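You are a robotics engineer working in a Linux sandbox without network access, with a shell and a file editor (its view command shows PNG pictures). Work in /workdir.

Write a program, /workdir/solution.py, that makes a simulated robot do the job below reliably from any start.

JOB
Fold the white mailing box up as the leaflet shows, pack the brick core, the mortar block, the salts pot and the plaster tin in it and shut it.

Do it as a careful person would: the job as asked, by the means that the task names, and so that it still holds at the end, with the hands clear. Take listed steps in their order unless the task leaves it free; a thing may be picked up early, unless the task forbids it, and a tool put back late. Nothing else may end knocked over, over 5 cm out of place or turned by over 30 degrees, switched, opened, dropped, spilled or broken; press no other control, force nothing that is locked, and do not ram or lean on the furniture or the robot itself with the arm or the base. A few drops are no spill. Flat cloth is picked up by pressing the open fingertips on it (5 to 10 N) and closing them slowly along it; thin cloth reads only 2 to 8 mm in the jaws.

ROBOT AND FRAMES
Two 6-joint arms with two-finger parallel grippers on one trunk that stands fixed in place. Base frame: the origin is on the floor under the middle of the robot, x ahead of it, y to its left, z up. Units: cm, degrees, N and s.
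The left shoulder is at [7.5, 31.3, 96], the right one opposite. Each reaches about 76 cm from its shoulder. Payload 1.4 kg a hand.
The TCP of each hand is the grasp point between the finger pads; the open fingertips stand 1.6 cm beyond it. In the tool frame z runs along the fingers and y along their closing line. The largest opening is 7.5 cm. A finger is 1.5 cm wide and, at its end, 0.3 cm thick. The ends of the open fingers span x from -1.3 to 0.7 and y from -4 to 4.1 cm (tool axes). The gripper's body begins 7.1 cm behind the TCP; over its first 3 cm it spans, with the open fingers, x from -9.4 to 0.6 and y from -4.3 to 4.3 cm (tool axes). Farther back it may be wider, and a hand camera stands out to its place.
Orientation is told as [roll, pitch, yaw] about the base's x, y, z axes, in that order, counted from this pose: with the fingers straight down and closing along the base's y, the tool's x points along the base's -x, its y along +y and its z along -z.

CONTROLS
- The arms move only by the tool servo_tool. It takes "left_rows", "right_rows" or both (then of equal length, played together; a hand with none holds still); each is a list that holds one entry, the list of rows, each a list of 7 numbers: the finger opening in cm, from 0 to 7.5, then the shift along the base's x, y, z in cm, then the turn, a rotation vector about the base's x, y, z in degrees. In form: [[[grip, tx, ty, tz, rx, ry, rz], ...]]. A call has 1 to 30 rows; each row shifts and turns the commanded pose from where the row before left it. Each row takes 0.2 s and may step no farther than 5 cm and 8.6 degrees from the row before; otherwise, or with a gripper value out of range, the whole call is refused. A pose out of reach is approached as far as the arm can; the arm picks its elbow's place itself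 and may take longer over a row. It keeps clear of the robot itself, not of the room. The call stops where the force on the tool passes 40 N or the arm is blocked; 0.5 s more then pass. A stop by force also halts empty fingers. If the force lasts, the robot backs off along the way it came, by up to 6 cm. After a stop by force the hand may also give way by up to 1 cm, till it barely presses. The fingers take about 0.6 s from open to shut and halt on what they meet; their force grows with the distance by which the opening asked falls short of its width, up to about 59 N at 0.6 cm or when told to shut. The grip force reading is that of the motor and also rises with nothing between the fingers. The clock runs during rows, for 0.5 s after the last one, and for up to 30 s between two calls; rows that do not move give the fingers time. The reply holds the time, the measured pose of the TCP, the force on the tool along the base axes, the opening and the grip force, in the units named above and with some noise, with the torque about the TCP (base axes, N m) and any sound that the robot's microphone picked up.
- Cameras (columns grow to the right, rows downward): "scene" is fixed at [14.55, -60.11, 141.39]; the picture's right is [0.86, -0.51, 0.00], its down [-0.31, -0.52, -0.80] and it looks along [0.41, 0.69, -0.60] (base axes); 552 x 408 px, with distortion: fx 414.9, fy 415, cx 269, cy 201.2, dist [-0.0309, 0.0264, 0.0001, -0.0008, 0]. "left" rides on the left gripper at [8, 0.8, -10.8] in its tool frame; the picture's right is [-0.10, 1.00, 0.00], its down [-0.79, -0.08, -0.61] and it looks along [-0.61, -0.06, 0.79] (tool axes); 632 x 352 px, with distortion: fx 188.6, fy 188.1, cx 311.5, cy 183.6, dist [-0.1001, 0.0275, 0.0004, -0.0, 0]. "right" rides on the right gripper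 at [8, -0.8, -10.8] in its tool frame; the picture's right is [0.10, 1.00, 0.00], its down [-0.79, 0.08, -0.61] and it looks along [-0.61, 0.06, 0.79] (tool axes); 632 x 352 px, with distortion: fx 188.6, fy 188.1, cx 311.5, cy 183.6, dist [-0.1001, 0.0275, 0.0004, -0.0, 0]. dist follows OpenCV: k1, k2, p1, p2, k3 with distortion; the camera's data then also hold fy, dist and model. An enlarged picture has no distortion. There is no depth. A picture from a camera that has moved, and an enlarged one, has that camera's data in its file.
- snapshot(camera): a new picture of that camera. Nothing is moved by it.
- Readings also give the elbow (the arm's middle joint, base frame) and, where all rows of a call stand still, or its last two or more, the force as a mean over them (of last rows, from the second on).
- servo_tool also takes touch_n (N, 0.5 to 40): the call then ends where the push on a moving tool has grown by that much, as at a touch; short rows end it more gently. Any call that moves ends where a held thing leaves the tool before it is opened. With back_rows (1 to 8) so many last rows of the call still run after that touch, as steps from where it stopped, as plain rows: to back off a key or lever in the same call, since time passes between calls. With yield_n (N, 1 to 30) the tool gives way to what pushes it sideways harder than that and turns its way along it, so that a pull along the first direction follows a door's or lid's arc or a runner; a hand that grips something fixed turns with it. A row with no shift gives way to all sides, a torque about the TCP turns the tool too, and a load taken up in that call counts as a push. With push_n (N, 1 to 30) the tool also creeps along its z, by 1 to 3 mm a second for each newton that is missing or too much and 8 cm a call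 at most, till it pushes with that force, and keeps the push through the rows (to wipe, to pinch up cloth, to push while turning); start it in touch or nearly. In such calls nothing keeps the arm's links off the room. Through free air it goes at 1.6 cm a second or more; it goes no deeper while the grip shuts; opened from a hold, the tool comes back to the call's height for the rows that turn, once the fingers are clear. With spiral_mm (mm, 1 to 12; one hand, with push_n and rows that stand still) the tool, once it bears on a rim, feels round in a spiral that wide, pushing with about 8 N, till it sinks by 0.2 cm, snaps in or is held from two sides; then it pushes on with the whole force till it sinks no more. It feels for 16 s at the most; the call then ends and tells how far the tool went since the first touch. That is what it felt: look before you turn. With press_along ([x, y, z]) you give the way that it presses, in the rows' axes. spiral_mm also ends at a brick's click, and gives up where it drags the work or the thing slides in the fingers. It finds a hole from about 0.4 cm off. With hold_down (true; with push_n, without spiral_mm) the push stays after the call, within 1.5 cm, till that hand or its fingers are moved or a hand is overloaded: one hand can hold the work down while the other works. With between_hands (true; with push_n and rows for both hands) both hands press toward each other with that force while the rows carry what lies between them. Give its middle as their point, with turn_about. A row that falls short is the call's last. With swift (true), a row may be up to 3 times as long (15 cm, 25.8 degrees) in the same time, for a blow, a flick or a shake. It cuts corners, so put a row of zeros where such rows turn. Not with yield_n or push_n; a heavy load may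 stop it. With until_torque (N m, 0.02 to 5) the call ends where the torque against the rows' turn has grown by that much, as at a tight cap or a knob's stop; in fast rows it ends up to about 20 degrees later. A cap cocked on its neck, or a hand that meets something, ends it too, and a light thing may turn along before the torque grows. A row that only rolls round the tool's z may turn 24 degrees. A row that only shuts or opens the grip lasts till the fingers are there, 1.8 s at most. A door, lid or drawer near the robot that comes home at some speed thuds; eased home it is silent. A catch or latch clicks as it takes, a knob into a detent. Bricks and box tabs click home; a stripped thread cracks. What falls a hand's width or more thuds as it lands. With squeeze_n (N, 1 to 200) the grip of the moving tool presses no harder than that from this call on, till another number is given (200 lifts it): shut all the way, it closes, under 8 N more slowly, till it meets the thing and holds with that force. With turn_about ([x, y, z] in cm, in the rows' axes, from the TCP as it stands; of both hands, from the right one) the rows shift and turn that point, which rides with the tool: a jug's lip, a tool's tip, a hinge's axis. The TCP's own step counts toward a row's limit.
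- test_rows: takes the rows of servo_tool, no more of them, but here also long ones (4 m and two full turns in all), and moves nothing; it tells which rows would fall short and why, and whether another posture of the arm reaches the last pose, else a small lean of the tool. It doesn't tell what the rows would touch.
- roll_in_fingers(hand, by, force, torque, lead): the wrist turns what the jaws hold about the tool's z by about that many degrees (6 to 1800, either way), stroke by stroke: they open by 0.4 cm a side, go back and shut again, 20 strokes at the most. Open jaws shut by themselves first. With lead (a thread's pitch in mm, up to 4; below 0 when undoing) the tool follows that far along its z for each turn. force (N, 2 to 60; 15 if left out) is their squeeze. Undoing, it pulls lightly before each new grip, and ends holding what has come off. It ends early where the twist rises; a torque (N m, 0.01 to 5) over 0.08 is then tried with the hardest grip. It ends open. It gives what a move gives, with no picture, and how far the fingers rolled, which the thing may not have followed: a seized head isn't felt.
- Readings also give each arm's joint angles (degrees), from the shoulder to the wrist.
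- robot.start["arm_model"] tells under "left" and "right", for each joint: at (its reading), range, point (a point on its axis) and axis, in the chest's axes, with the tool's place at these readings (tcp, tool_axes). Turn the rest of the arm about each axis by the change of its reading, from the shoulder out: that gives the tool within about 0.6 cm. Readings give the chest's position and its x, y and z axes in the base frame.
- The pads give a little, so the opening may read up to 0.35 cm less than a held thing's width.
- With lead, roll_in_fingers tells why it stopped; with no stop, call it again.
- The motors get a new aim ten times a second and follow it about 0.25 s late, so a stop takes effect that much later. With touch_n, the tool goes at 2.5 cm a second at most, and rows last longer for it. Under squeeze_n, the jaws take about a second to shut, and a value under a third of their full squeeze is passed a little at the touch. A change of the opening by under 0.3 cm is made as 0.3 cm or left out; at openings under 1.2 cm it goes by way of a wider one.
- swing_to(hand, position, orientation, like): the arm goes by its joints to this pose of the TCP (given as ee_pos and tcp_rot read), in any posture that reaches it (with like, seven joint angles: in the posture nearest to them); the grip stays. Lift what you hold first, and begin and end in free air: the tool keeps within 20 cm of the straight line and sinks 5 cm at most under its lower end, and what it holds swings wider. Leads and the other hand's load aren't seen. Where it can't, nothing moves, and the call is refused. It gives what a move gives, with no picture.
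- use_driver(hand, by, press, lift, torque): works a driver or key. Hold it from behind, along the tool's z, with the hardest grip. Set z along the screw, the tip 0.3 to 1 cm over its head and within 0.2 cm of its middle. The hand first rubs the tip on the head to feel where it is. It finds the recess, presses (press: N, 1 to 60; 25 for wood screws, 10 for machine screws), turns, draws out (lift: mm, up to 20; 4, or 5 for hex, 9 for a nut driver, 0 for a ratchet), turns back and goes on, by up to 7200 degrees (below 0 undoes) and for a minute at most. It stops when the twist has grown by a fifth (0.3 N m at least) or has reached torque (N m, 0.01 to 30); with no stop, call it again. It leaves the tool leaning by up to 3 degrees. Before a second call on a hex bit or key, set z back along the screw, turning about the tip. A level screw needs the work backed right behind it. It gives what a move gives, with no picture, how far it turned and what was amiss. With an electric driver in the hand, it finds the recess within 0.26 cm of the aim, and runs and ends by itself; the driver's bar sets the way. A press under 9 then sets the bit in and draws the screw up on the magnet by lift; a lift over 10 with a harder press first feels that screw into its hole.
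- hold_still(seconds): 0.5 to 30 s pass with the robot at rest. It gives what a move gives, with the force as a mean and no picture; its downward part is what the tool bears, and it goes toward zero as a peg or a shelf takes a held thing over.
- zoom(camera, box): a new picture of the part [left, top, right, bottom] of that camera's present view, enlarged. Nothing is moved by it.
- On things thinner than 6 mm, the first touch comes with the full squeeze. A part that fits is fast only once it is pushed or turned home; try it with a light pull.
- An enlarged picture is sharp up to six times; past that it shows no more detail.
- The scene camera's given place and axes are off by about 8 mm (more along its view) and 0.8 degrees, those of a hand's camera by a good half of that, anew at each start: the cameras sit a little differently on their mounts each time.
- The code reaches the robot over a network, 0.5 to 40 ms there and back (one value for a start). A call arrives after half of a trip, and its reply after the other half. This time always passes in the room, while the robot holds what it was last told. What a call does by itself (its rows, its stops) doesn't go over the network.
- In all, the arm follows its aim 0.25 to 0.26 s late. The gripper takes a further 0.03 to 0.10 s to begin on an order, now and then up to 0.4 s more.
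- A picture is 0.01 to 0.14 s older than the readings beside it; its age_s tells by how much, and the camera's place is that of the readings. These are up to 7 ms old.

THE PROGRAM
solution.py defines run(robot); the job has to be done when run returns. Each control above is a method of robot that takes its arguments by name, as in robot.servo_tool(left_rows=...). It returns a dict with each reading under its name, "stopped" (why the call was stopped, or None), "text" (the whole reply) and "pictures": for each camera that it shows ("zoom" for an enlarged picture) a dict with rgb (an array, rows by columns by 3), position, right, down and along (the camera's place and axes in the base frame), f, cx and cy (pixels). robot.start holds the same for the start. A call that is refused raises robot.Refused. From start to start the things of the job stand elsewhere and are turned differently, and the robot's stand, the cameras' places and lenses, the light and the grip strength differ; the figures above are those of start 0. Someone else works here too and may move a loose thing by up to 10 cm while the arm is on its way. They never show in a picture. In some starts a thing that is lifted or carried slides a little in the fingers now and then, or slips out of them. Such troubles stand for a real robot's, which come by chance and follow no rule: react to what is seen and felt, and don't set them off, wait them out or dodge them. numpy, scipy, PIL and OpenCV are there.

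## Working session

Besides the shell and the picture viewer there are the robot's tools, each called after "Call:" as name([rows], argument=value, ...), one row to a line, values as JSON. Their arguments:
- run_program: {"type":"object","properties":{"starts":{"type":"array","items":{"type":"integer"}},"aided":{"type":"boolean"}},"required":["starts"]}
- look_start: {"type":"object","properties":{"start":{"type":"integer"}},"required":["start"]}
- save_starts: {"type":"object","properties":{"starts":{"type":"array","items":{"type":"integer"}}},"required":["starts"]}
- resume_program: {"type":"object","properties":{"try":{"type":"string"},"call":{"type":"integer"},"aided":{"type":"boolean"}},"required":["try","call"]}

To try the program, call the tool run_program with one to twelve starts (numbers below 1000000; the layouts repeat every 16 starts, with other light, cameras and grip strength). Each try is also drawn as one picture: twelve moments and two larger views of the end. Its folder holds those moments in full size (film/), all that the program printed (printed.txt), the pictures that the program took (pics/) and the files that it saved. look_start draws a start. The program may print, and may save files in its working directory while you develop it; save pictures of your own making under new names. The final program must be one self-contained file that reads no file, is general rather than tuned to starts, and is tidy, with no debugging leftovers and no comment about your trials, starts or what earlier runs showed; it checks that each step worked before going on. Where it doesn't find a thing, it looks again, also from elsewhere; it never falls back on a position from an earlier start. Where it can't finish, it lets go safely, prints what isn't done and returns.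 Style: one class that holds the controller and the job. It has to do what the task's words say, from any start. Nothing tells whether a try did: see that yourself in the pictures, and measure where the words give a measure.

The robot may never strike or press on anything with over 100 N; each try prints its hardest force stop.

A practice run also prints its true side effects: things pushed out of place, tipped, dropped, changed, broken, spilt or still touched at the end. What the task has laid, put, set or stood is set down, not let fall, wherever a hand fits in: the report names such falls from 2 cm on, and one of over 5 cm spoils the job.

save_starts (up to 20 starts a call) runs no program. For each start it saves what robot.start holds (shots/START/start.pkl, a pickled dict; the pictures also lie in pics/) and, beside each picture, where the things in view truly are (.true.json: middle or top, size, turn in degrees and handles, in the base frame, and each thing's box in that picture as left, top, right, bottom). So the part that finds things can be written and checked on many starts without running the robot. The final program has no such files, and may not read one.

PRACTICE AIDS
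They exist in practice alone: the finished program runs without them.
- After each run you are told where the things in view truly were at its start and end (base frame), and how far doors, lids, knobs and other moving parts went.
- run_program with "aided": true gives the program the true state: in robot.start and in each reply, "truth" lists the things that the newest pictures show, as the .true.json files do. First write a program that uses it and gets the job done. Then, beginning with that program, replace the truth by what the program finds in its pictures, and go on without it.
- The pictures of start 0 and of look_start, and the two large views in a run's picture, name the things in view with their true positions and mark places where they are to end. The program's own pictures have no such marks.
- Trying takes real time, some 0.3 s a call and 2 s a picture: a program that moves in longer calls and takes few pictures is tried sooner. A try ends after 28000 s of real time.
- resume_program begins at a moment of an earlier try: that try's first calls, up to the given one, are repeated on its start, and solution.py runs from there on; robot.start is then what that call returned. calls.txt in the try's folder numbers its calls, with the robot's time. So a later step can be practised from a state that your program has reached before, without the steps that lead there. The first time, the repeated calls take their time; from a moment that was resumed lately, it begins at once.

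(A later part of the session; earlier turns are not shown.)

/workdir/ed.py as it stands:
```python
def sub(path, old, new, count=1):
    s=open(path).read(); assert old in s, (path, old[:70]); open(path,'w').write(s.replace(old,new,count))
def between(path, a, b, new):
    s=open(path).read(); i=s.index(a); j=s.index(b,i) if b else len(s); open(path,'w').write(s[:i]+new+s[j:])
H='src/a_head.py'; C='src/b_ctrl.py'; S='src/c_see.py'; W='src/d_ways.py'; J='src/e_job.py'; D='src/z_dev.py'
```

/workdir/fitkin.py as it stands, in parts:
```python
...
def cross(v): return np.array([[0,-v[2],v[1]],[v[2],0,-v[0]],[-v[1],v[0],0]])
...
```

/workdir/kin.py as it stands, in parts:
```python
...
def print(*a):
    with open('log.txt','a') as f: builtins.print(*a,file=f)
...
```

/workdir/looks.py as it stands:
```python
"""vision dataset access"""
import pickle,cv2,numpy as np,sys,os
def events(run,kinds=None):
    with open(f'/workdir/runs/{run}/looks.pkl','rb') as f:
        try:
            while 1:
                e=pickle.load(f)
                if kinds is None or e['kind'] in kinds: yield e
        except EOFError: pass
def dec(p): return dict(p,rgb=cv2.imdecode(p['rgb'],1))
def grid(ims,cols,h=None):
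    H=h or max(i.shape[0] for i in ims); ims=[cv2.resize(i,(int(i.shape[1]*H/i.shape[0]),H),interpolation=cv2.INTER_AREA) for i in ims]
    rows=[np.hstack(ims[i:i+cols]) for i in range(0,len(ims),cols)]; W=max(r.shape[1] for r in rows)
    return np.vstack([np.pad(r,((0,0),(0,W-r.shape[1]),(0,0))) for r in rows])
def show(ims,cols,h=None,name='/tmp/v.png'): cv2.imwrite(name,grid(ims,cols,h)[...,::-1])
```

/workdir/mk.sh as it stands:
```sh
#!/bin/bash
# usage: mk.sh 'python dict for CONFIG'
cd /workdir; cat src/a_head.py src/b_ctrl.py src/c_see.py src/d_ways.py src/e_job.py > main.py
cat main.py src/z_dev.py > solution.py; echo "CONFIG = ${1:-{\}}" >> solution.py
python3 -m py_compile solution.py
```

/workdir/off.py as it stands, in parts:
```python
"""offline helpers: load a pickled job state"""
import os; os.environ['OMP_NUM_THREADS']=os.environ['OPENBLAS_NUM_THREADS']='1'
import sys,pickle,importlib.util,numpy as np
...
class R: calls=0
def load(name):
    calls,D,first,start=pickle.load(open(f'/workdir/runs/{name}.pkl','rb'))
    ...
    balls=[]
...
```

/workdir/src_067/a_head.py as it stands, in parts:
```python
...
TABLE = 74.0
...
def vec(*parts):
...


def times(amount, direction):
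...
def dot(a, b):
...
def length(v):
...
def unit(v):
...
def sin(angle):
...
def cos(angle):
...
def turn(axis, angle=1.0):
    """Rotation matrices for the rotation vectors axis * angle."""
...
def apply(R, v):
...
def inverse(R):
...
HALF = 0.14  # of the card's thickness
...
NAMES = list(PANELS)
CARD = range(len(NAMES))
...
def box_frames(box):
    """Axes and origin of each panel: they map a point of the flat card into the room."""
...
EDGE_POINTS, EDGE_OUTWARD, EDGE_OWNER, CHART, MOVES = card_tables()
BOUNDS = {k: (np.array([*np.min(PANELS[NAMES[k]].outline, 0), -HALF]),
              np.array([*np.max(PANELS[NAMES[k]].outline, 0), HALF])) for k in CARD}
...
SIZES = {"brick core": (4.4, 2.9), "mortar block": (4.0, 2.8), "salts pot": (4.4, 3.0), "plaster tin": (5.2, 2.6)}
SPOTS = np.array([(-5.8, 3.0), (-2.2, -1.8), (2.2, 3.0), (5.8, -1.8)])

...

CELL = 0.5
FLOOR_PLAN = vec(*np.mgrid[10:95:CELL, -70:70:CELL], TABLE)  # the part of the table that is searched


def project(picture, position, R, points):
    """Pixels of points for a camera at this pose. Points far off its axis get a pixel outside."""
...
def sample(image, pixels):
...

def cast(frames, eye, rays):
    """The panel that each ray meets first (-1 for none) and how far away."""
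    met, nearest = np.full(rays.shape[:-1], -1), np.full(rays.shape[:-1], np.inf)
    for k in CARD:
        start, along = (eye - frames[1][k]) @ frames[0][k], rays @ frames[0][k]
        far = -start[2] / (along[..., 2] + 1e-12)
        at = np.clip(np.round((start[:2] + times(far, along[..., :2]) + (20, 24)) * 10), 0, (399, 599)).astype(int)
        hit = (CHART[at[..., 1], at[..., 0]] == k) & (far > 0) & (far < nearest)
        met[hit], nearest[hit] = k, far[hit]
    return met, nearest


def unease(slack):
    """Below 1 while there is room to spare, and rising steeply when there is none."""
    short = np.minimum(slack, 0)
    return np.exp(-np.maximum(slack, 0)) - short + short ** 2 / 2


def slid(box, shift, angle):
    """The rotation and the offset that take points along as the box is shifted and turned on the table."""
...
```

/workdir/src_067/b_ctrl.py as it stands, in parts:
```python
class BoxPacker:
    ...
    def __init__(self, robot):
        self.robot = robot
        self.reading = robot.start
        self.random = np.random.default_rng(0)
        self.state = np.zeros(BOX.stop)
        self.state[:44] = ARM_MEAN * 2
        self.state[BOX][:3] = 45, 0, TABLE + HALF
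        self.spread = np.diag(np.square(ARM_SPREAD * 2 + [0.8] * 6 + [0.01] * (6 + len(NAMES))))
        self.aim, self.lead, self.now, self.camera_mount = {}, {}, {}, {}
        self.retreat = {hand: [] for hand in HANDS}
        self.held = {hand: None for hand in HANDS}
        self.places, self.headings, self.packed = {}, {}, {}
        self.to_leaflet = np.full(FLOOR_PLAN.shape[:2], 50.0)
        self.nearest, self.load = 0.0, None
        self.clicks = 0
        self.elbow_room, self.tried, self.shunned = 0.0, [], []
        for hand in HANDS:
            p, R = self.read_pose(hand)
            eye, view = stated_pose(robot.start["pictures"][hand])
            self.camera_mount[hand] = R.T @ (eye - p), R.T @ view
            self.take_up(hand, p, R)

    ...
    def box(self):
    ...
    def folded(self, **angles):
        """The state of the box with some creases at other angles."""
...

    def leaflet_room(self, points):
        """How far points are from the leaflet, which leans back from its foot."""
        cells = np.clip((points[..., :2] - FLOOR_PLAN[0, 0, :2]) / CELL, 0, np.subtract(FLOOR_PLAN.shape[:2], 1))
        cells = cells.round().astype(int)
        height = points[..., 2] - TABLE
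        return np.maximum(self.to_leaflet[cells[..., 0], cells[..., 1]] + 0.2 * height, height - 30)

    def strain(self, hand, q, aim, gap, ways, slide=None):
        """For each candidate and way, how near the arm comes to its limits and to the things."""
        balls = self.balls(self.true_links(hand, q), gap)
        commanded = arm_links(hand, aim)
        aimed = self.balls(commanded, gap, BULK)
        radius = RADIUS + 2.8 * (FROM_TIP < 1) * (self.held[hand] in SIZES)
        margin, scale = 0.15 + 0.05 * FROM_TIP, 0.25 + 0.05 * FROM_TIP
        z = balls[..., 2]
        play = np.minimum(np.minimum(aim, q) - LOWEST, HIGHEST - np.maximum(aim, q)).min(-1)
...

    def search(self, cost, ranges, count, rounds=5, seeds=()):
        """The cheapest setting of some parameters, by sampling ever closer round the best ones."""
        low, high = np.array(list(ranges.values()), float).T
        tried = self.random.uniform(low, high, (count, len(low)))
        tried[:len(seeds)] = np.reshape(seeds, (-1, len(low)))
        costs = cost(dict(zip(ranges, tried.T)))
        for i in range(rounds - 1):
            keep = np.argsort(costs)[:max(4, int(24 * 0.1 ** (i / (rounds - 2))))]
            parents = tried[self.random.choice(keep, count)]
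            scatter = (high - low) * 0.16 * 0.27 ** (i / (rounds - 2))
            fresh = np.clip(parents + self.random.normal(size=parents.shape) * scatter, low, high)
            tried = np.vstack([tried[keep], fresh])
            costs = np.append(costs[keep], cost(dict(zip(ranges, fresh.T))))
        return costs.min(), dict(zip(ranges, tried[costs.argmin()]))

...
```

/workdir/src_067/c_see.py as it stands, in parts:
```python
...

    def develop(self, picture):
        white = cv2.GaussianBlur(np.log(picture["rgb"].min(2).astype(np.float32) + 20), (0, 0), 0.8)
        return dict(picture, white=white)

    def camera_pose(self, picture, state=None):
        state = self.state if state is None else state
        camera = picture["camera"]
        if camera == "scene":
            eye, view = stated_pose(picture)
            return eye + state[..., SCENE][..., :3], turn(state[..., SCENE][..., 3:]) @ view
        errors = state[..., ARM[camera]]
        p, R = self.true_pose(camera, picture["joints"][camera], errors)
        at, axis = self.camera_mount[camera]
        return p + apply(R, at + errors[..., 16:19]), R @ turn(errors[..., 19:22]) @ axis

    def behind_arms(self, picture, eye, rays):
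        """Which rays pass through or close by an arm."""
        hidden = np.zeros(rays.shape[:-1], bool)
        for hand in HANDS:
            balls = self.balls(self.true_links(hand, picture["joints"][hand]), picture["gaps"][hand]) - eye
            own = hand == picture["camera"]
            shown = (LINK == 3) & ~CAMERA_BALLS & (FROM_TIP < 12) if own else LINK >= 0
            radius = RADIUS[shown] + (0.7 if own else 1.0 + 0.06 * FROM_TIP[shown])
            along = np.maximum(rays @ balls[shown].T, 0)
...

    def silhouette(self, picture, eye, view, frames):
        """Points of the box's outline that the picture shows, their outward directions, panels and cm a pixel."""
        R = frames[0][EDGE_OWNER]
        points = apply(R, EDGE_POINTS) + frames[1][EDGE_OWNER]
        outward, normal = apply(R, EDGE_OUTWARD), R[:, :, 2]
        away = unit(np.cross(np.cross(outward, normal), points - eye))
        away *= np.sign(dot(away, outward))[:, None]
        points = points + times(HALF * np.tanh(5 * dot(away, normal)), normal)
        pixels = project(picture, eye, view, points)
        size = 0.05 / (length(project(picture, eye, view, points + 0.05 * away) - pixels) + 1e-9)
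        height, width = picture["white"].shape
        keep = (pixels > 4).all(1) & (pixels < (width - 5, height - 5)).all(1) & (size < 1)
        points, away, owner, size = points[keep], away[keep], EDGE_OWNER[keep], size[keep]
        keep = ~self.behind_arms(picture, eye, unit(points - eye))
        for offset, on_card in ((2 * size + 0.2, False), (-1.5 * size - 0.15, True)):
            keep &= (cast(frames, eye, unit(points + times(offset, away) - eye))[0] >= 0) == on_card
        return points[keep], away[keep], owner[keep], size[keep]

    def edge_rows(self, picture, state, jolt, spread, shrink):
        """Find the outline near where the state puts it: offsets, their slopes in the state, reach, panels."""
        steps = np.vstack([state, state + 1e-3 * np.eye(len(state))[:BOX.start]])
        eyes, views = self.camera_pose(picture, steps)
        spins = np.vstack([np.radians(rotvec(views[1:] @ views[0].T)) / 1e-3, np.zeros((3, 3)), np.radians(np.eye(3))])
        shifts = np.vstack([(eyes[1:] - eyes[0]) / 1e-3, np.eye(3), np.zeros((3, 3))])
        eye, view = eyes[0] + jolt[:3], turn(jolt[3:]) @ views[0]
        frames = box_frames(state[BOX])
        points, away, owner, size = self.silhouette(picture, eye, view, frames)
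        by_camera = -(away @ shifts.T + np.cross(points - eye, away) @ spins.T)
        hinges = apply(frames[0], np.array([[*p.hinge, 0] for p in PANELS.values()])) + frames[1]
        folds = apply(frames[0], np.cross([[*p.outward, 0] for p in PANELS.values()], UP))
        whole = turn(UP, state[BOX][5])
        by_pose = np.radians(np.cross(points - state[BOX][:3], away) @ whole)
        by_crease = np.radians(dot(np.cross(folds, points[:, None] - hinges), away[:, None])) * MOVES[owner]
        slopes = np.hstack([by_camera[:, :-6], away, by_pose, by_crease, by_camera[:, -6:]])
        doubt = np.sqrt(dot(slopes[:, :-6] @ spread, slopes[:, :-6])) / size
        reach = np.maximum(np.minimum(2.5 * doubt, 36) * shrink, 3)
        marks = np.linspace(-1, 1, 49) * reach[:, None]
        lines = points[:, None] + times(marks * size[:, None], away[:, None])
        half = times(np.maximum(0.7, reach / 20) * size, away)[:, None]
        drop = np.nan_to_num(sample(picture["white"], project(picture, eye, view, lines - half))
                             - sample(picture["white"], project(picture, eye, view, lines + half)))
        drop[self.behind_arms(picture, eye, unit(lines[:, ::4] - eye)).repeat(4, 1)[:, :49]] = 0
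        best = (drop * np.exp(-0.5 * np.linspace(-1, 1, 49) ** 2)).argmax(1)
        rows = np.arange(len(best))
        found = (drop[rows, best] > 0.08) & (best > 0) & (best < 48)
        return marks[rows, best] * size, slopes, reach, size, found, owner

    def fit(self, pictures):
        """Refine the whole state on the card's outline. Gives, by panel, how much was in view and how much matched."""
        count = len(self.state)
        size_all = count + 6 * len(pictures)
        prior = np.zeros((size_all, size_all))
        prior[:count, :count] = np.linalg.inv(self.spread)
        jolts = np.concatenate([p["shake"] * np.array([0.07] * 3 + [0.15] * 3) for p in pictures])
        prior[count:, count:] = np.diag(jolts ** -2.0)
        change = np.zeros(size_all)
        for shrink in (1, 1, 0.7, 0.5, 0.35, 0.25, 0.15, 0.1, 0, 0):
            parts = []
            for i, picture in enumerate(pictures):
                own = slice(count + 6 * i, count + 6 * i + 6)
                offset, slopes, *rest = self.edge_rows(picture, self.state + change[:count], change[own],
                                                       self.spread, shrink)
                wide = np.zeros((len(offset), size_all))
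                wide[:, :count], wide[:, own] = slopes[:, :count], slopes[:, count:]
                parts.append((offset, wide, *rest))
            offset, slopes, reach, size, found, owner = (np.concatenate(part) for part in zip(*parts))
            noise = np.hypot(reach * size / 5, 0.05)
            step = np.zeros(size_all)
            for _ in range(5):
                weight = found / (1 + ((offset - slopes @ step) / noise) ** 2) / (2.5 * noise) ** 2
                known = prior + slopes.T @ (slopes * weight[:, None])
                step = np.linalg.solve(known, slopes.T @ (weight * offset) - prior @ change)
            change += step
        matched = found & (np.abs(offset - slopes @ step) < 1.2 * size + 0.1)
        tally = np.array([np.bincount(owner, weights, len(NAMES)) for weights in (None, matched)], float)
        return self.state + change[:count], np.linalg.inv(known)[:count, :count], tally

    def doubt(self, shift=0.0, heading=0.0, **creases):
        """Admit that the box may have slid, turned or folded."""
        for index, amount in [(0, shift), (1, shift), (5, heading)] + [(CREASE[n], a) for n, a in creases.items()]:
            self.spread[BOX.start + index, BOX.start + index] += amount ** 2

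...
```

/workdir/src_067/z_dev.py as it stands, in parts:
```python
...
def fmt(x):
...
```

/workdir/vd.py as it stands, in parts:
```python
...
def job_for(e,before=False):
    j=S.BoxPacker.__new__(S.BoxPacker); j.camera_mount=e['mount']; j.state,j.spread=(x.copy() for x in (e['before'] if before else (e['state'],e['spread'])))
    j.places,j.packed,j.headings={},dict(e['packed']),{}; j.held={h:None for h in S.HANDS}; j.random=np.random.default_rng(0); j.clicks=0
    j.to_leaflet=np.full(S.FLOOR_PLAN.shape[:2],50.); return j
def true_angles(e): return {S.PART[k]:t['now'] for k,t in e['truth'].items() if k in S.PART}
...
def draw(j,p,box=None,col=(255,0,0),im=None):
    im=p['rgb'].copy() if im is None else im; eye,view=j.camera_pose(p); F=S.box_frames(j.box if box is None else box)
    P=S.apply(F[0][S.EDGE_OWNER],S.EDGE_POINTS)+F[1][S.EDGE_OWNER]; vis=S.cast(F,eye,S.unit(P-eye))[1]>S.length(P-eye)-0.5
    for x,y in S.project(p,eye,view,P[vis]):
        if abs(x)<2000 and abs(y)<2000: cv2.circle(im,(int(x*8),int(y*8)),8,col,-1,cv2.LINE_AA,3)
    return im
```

```bash
cd /workdir && python3 - <<'E'
from ed import *
between(H,"def cast(","def unease(",'''def cast(frames, eye, rays, panels=CARD):
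    """How far each ray goes till it meets one of these panels."""
    nearest = np.full(rays.shape[:-1], np.inf)
    for k in panels:
        start, along = (eye - frames[1][k]) @ frames[0][k], rays @ frames[0][k]
        far = -start[2] / (along[..., 2] + 1e-12)
        at = np.clip((start[:2] + times(far, along[..., :2]) + (20.05, 24.05)) * 10, 0, (399, 599)).astype(int)
        hit = (CHART[at[..., 1], at[..., 0]] == k) & (far > 0) & (far < nearest)
        nearest[hit] = far[hit]
    return nearest


def landing(eye, rays):
    """Where rays meet the plane of the table."""
    return eye + times((eye[2] - TABLE) / np.maximum(-rays[..., 2], 1e-3), rays)


def grid(*spans):
    """All points with these coordinates."""
    return vec(*np.meshgrid(*spans)).reshape(-1, len(spans))


''')
sub(H,"""CELL = 0.5
FLOOR_PLAN = vec(*np.mgrid[10:95:CELL, -70:70:CELL], TABLE)  # the part of the table that is searched
""",'''COARSE = 4  # pixels to a ray

# Points on the card's edges, the way off the card and cm a pixel there, their panels, whether the
# tint rises and whether it falls along that way, and how far before and behind the point it does.
Outline = namedtuple("Outline", "points away size owner rise fall half")
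''')
sub(H,"BOUNDS = {k:","""FLUTED = np.abs(EDGE_OUTWARD[:, 0]) > 0.4  # edges that are cut across the flutes look brown
FLUTED &= np.array([CHART[int(10 * v + 240.5), int(10 * u + 200.5)] < 0 for u, v, _ in EDGE_POINTS + 0.3 * EDGE_OUTWARD])
BOUNDS = {k:""")
sub(H,"SPOTS = np.array(","""# Their tops' brightness, red over blue and lack of green, as logarithms against the table's.
COLOURS = {"brick core": (0.1, 0.59, 0.17), "mortar block": (0.65, -0.13, -0.08),
           "salts pot": (0.35, -0.8, 0.06), "plaster tin": (0.8, -0.29, -0.02)}
LEAFLET = np.array([[0, -21.0, 0], [0, 21.0, 0], [9, 21.0, 28], [9, -21.0, 28]])  # its corners, from its foot
SPOTS = np.array(""")
sub(C,"        self.to_leaflet = np.full(FLOOR_PLAN.shape[:2], 50.0)\n","        self.leaflet, self.table_hue = (np.eye(3), 100 * X), {}\n")
between(C,"    def leaflet_room(","    def strain(",'''    def leaflet_room(self, points):
        """How far points are from the leaflet, which leans back from its foot."""
        behind, aside, height = np.moveaxis((points - self.leaflet[1]) @ self.leaflet[0], -1, 0)
        lean, width, top = LEAFLET[2]
        beyond = np.array([lean / top * height - behind - 0.5, np.abs(aside) - width - 0.5, height - top])
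        return np.sqrt((np.maximum(beyond, 0) ** 2).sum(0)) + np.minimum(beyond.max(0), 0)

''')
between(S,"    def develop(","    def camera_pose(",'''    def develop(self, picture):
        """Add the colours against the table's, and a tint: 0 on white card in light or shade, 1 on what is brown."""
        height, width = picture["rgb"].shape[:2]
        lens = np.array([[picture["f"], 0, picture["cx"]], [0, picture.get("fy", picture["f"]), picture["cy"]], [0, 0, 1]])
        pixels = vec(*np.meshgrid(np.arange(0, width, COARSE), np.arange(0, height, COARSE))) + (COARSE - 1) / 2
        rays = cv2.undistortPoints(pixels.reshape(-1, 1, 2), lens, np.array(picture.get("dist", np.zeros(5)), float))
        rays = unit(vec(*rays[:, 0].T, 1))
        eye, view = self.camera_pose(picture)
        hidden = self.behind_arms(picture, eye, rays @ view.T).reshape(pixels.shape[:2])
        rgb = cv2.GaussianBlur(picture["rgb"].astype(np.float32), (0, 0), 0.8)
        rgb[hidden.repeat(COARSE, 0).repeat(COARSE, 1)[:height, :width]] = np.nan
        colour = np.log(rgb + 3) @ np.array([[1 / 3, 1, 1], [1 / 3, 0, -2], [1 / 3, -1, 1]], np.float32)
        table = project(picture, eye, view, grid(np.arange(33, 57), np.arange(-50, 50), TABLE))
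        table = np.stack([sample(colour[..., i], table) for i in range(3)], -1)
        if picture["camera"] not in self.table_hue:
            warm = table[:, 1] > np.nanpercentile(table[:, 1], 80) - 0.1
            self.table_hue[picture["camera"]] = np.median(table[warm, 1:], 0)
        hue = self.table_hue[picture["camera"]]
        colour -= (np.median(np.append(table[length(table[:, 1:] - hue) < 0.06, 0], 4.5)), *hue)
        tint = np.clip((colour[..., 1] + 0.24) / 0.14, 0, 1) * (rgb[..., 2] < 245)
        return dict(picture, colour=colour, tint=tint, rays=rays, ray_tint=sample(tint, pixels).ravel())

''')
between(S,"    def silhouette(","    def edge_rows(",'''    def on_bare_table(self, eye, rays):
        """Which rays would meet nothing but the table if the box weren't there."""
        spots = landing(eye, rays)
        return ((spots[..., 0] > self.nearest - 7) & (np.abs(spots[..., 1]) < 55)
                & ((spots - self.leaflet[1]) @ self.leaflet[0][:, 0] < -1))

    def outline(self, picture, eye, view, frames, which=slice(None)):
        """Where the picture should show the card against the table, or a brown cut edge."""
        owner = EDGE_OWNER[which]
        points = apply(frames[0][owner], EDGE_POINTS[which]) + frames[1][owner]
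        outward, normal, sight = apply(frames[0][owner], EDGE_OUTWARD[which]), frames[0][owner, :, 2], unit(points - eye)
        away = unit(np.cross(np.cross(outward, normal), sight))
        away *= np.where(dot(away, outward) < 0, -1, 1)[:, None]
        pixels = project(picture, eye, view, points)
        size = 0.05 / (length(project(picture, eye, view, points + 0.05 * away) - pixels) + 1e-9)
        far = cast(frames, eye, unit(points + times(np.outer((0, -1, 1), 2 * size + 0.25), away) - eye))
        (inside, outside), bare = np.isfinite(far[1:]), self.on_bare_table(eye, sight)
        brown = FLUTED[which] & (dot(outward, sight) < -0.3)
        rise, fall = inside & (brown | bare & ~outside), outside & (brown | bare & ~inside)
        half = HALF * np.abs(dot(away, normal))
        half = np.where(rise & fall, np.maximum(half, 0.8 * size), np.where(brown, half, -half))
        keep = (rise | fall) & (far[0] > length(points - eye) - 0.4) & (size < 0.6)
        keep &= np.isfinite(sample(picture["tint"], pixels))
        return Outline(*(part[keep] for part in (points, away, size, owner, rise * 1.0, fall * 1.0, half)))

    @staticmethod
    def contrast(picture, eye, view, edge, marks, span):
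        """How clearly the tint changes as the outline says, at these distances from it."""
        at = marks + np.stack([-edge.half - span, -edge.half + span, edge.half - span, edge.half + span])[..., None]
        tint = sample(picture["tint"], project(picture, eye, view, edge.points[:, None] + times(at, edge.away[:, None])))
        rise, fall = np.array([edge.rise, edge.fall])[..., None] / (edge.rise + edge.fall)[:, None]
        return np.nan_to_num(rise * (tint[1] - tint[0]) + fall * (tint[2] - tint[3]))

''')
sub(S,"        points, away, owner, size = self.silhouette(picture, eye, view, frames)\n","        points, away, size, owner, *_ = edge = self.outline(picture, eye, view, frames)\n")
between(S,"        marks = np.linspace(-1, 1, 49) * reach","    def fit(",'''        marks = np.linspace(-1, 1, 49) * (reach * size)[:, None]
        contrast = self.contrast(picture, eye, view, edge, marks, np.maximum(0.8, reach / 20) * size)
        best = (contrast * np.exp(-0.5 * np.linspace(-1, 1, 49) ** 2)).argmax(1)
        rows = np.arange(len(best))
        found = (contrast[rows, best] > 0.18) & (best > 0) & (best < 48)
        return marks[rows, best], slopes, reach, size, found, owner

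''')
sub(S,"    def doubt(",'''    def match(self, views, pivot, ranges, count):
        """The shift and turn with which some weighted points pick up the most of their pictures' maps."""
        poses = [self.camera_pose(picture) for picture, *_ in views]

        def cost(a):
            R, offset = slid(pivot, vec(a["x"], a["y"], 0), a["turn"])
            return -sum(np.nan_to_num(sample(image, project(picture, *pose, points @ inverse(R) + offset[:, None])))
                        @ weights for (picture, image, points, weights), pose in zip(views, poses))

        worst, best = self.search(cost, dict(zip(("x", "y", "turn"), ranges)), count, 7, [(0, 0, 0)], 0.02)
        return -worst, vec(best["x"], best["y"], 0), best["turn"]

    def locate(self, pictures, shift, heading, count):
        """Find the box within these bounds of where it was, by the contrast across its silhouette."""
        views, depths = [], np.array([-3, -1, 1, 3]) * (0.25 + shift / 25)
        for picture in pictures:
            edge = self.outline(picture, *self.camera_pose(picture), box_frames(self.box))
            rim = np.flatnonzero((edge.rise > edge.fall) & (edge.size < 0.3))[::5]
            points = edge.points[rim, None] + times(depths, edge.away[rim, None])
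            views.append((picture, picture["tint"] - 0.5, points.reshape(-1, 3), np.tile(np.sign(depths), len(rim))))
        score, shift, angle = self.match(views, self.box, [(-shift, shift)] * 2 + [(-heading, heading)], count)
        self.box[[0, 1, 5]] += *shift[:2], angle
        return score

    def scan(self, pictures, name, angles):
        """How well the pictures agree with each of these angles of a crease, in about square cm."""
        moving = MOVES[:, NAMES.index(name)]
        states = [box_frames(self.folded(**{name: angle})) for angle in angles]
        swept = np.concatenate([(apply(R[EDGE_OWNER], EDGE_POINTS) + origin[EDGE_OWNER])[moving[EDGE_OWNER]]
                                for R, origin in states[::4]])
        middle = (swept.min(0) + swept.max(0)) / 2 - [[0, 0, 0]]
        scores = np.zeros(len(angles))
        for picture in pictures:
            eye, view = self.camera_pose(picture)
            rays, tint = picture["rays"] @ view.T, picture["ray_tint"]
            keep = np.isfinite(tint) & (length(np.cross(middle - eye, rays)) < length(swept - middle).max() + 1)
            keep[keep] = np.isinf(cast(states[0], eye, rays[keep], np.flatnonzero(~moving)))
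            area = (COARSE * length(middle - eye) / picture["f"]) ** 2 * picture["rays"][:, 2] ** 3
            gain = (area * ((1 - tint) * self.on_bare_table(eye, rays) - tint))[keep]
            for i, frames in enumerate(states):
                scores[i] += gain @ np.isfinite(cast(frames, eye, rays[keep], np.flatnonzero(moving)))
                edge = self.outline(picture, eye, view, frames, FLUTED)
                clear = self.contrast(picture, eye, view, edge, np.array([-0.15, 0, 0.15]), 1.2 * edge.size).max(1)
                scores[i] += (np.minimum(clear, 0.6) - 0.2) @ (edge.rise * edge.fall) * 2
        return scores

    def doubt(''')
sub(S," / 2 - [[0, 0, 0]]"," / 2")
sub(C,"def search(self, cost, ranges, count, rounds=5, seeds=()):","def search(self, cost, ranges, count, rounds=5, seeds=(), finest=0.27):")
sub(C,"0.16 * 0.27 **","0.16 * finest **")
E
sed -i 's/j.to_leaflet=np.full(S.FLOOR_PLAN.shape\[:2\],50.); return j/j.leaflet=(np.eye(3),100*S.X); j.table_hue={}; j.nearest=20; return j/; s/S.unit(P-eye))\[1\]/S.unit(P-eye))/' vd.py
./mk.sh "{}"; cat > /tmp/s.py <<'E'
from vd import *
import glob,time
ims=[]
for r in sorted(glob.glob('runs/067*')):
    e=next(events(r[5:],['things'])); j=job_for(e); j.nearest=j.box[0]-8; p=j.develop(dec(e['pictures'][-1])); eye,view=j.camera_pose(p)
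    m=np.clip((p['colour'][...,0]-0.25)/.25,0,1)*np.clip(1-(p['colour'][...,1]+.15)/.1,0,1)-0.5
    s=np.linspace(0,1,15)
    def pts(a):
        W,H,ln=a['w'],a['h'],a['ln']; out=[];wt=[]
        for d in(-1,-.4,.4,1):
            for A,B in((s*2-1,0*s),(s*2-1,0*s+1),(0*s-1,s),(0*s+1,s)):
                y=A*(W[:,None]+d); t=-d+B*(H[:,None]+2*d); out.append(S.vec(t*S.sin(ln)[:,None]+a['b'][:,None],y,t*S.cos(ln)[:,None]+74)); wt+=[-np.sign(d)]*len(s)
        return np.concatenate(out,1)@S.inverse(S.turn(S.UP,a['t']))+S.vec(a['x'],a['y'],0)[:,None],np.array(wt)
    def cost(a):
        P,w=pts(a); return -np.nan_to_num(S.sample(m,S.project(p,eye,view,P)))@w/120
    c,b=j.search(cost,dict(x=(j.box[0]+12,j.box[0]+32),y=(-20,25),t=(-30,30),w=(14,22),h=(20,32),ln=(15,40),b=(0,0)),3000,12,finest=.02)
    print(r[-2:],S.fmt(float(c)),{k:round(v,1) for k,v in b.items()},np.round(j.box[:2]),j.table_hue)
    im=p['rgb'].copy()
    for x,y in S.project(p,eye,view,pts({k:np.array([v]) for k,v in b.items()})[0][0][60:120]): cv2.circle(im,(int(x),int(y)),2,(255,0,0),-1)
    ims.append(im)
show(ims,4,260)
E
python3 /tmp/s.py | sed 's/np.float64//g'
```

```text
64 -0.89 {'x': (73.5), 'y': (4.3), 't': (1.0), 'w': (21.2), 'h': (30.3), 'ln': (30.1), 'b': (0.0)} [46.  8.] {'scene': array([0.2 , 0.01], dtype=float32)}
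65 -0.92 {'x': (68.0), 'y': (10.6), 't': (5.7), 'w': (21.3), 'h': (30.2), 'ln': (29.9), 'b': (0.0)} [42. -1.] {'scene': array([0.28, 0.01], dtype=float32)}
66 -0.8 {'x': (62.1), 'y': (-4.8), 't': (13.4), 'w': (15.5), 'h': (30.9), 'ln': (30.7), 'b': (0.0)} [35. -2.] {'scene': array([0.32, 0.01], dtype=float32)}
67 -0.96 {'x': (74.1), 'y': (1.4), 't': (-4.7), 'w': (21.1), 'h': (30.6), 'ln': (29.9), 'b': (0.0)} [49.  3.] {'scene': array([ 0.41, -0.02], dtype=float32)}
68 -0.91 {'x': (63.8), 'y': (-5.0), 't': (3.1), 'w': (21.1), 'h': (30.2), 'ln': (31.1), 'b': (0.0)} [39.  6.] {'scene': array([0.25, 0.01], dtype=float32)}
69 -0.95 {'x': (76.9), 'y': (2.9), 't': (-12.1), 'w': (21.2), 'h': (30.5), 'ln': (30.2), 'b': (0.0)} [53.  9.] {'scene': array([ 0.3 , -0.01], dtype=float32)}
71 -0.97 {'x': (64.0), 'y': (16.5), 't': (3.9), 'w': (21.4), 'h': (30.3), 'ln': (30.4), 'b': (0.0)} [39.  2.] {'scene': array([0.2 , 0.01], dtype=float32)}
73 -0.95 {'x': (65.4), 'y': (-4.6), 't': (-6.6), 'w': (21.2), 'h': (30.4), 'ln': (30.0), 'b': (0.0)} [35. -6.] {'scene': array([0.38, 0.01], dtype=float32)}
74 -0.92 {'x': (71.1), 'y': (6.3), 't': (0.7), 'w': (21.2), 'h': (30.3), 'ln': (29.6), 'b': (0.0)} [47. 11.] {'scene': array([0.35, 0.03], dtype=float32)}
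75 -0.81 {'x': (67.6), 'y': (16.6), 't': (-7.8), 'w': (15.2), 'h': (30.6), 'ln': (29.9), 'b': (0.0)} [43.  5.] {'scene': array([0.4, 0. ], dtype=float32)}
78 -0.92 {'x': (72.6), 'y': (-6.1), 't': (-6.4), 'w': (21.2), 'h': (30.1), 'ln': (30.0), 'b': (0.0)} [49. -4.] {'scene': array([ 0.32, -0.  ], dtype=float32)}
79 -0.95 {'x': (62.8), 'y': (2.8), 't': (12.6), 'w': (21.2), 'h': (30.7), 'ln': (30.3), 'b': (0.0)} [44. -9.] {'scene': array([0.3 , 0.01], dtype=float32)}
```

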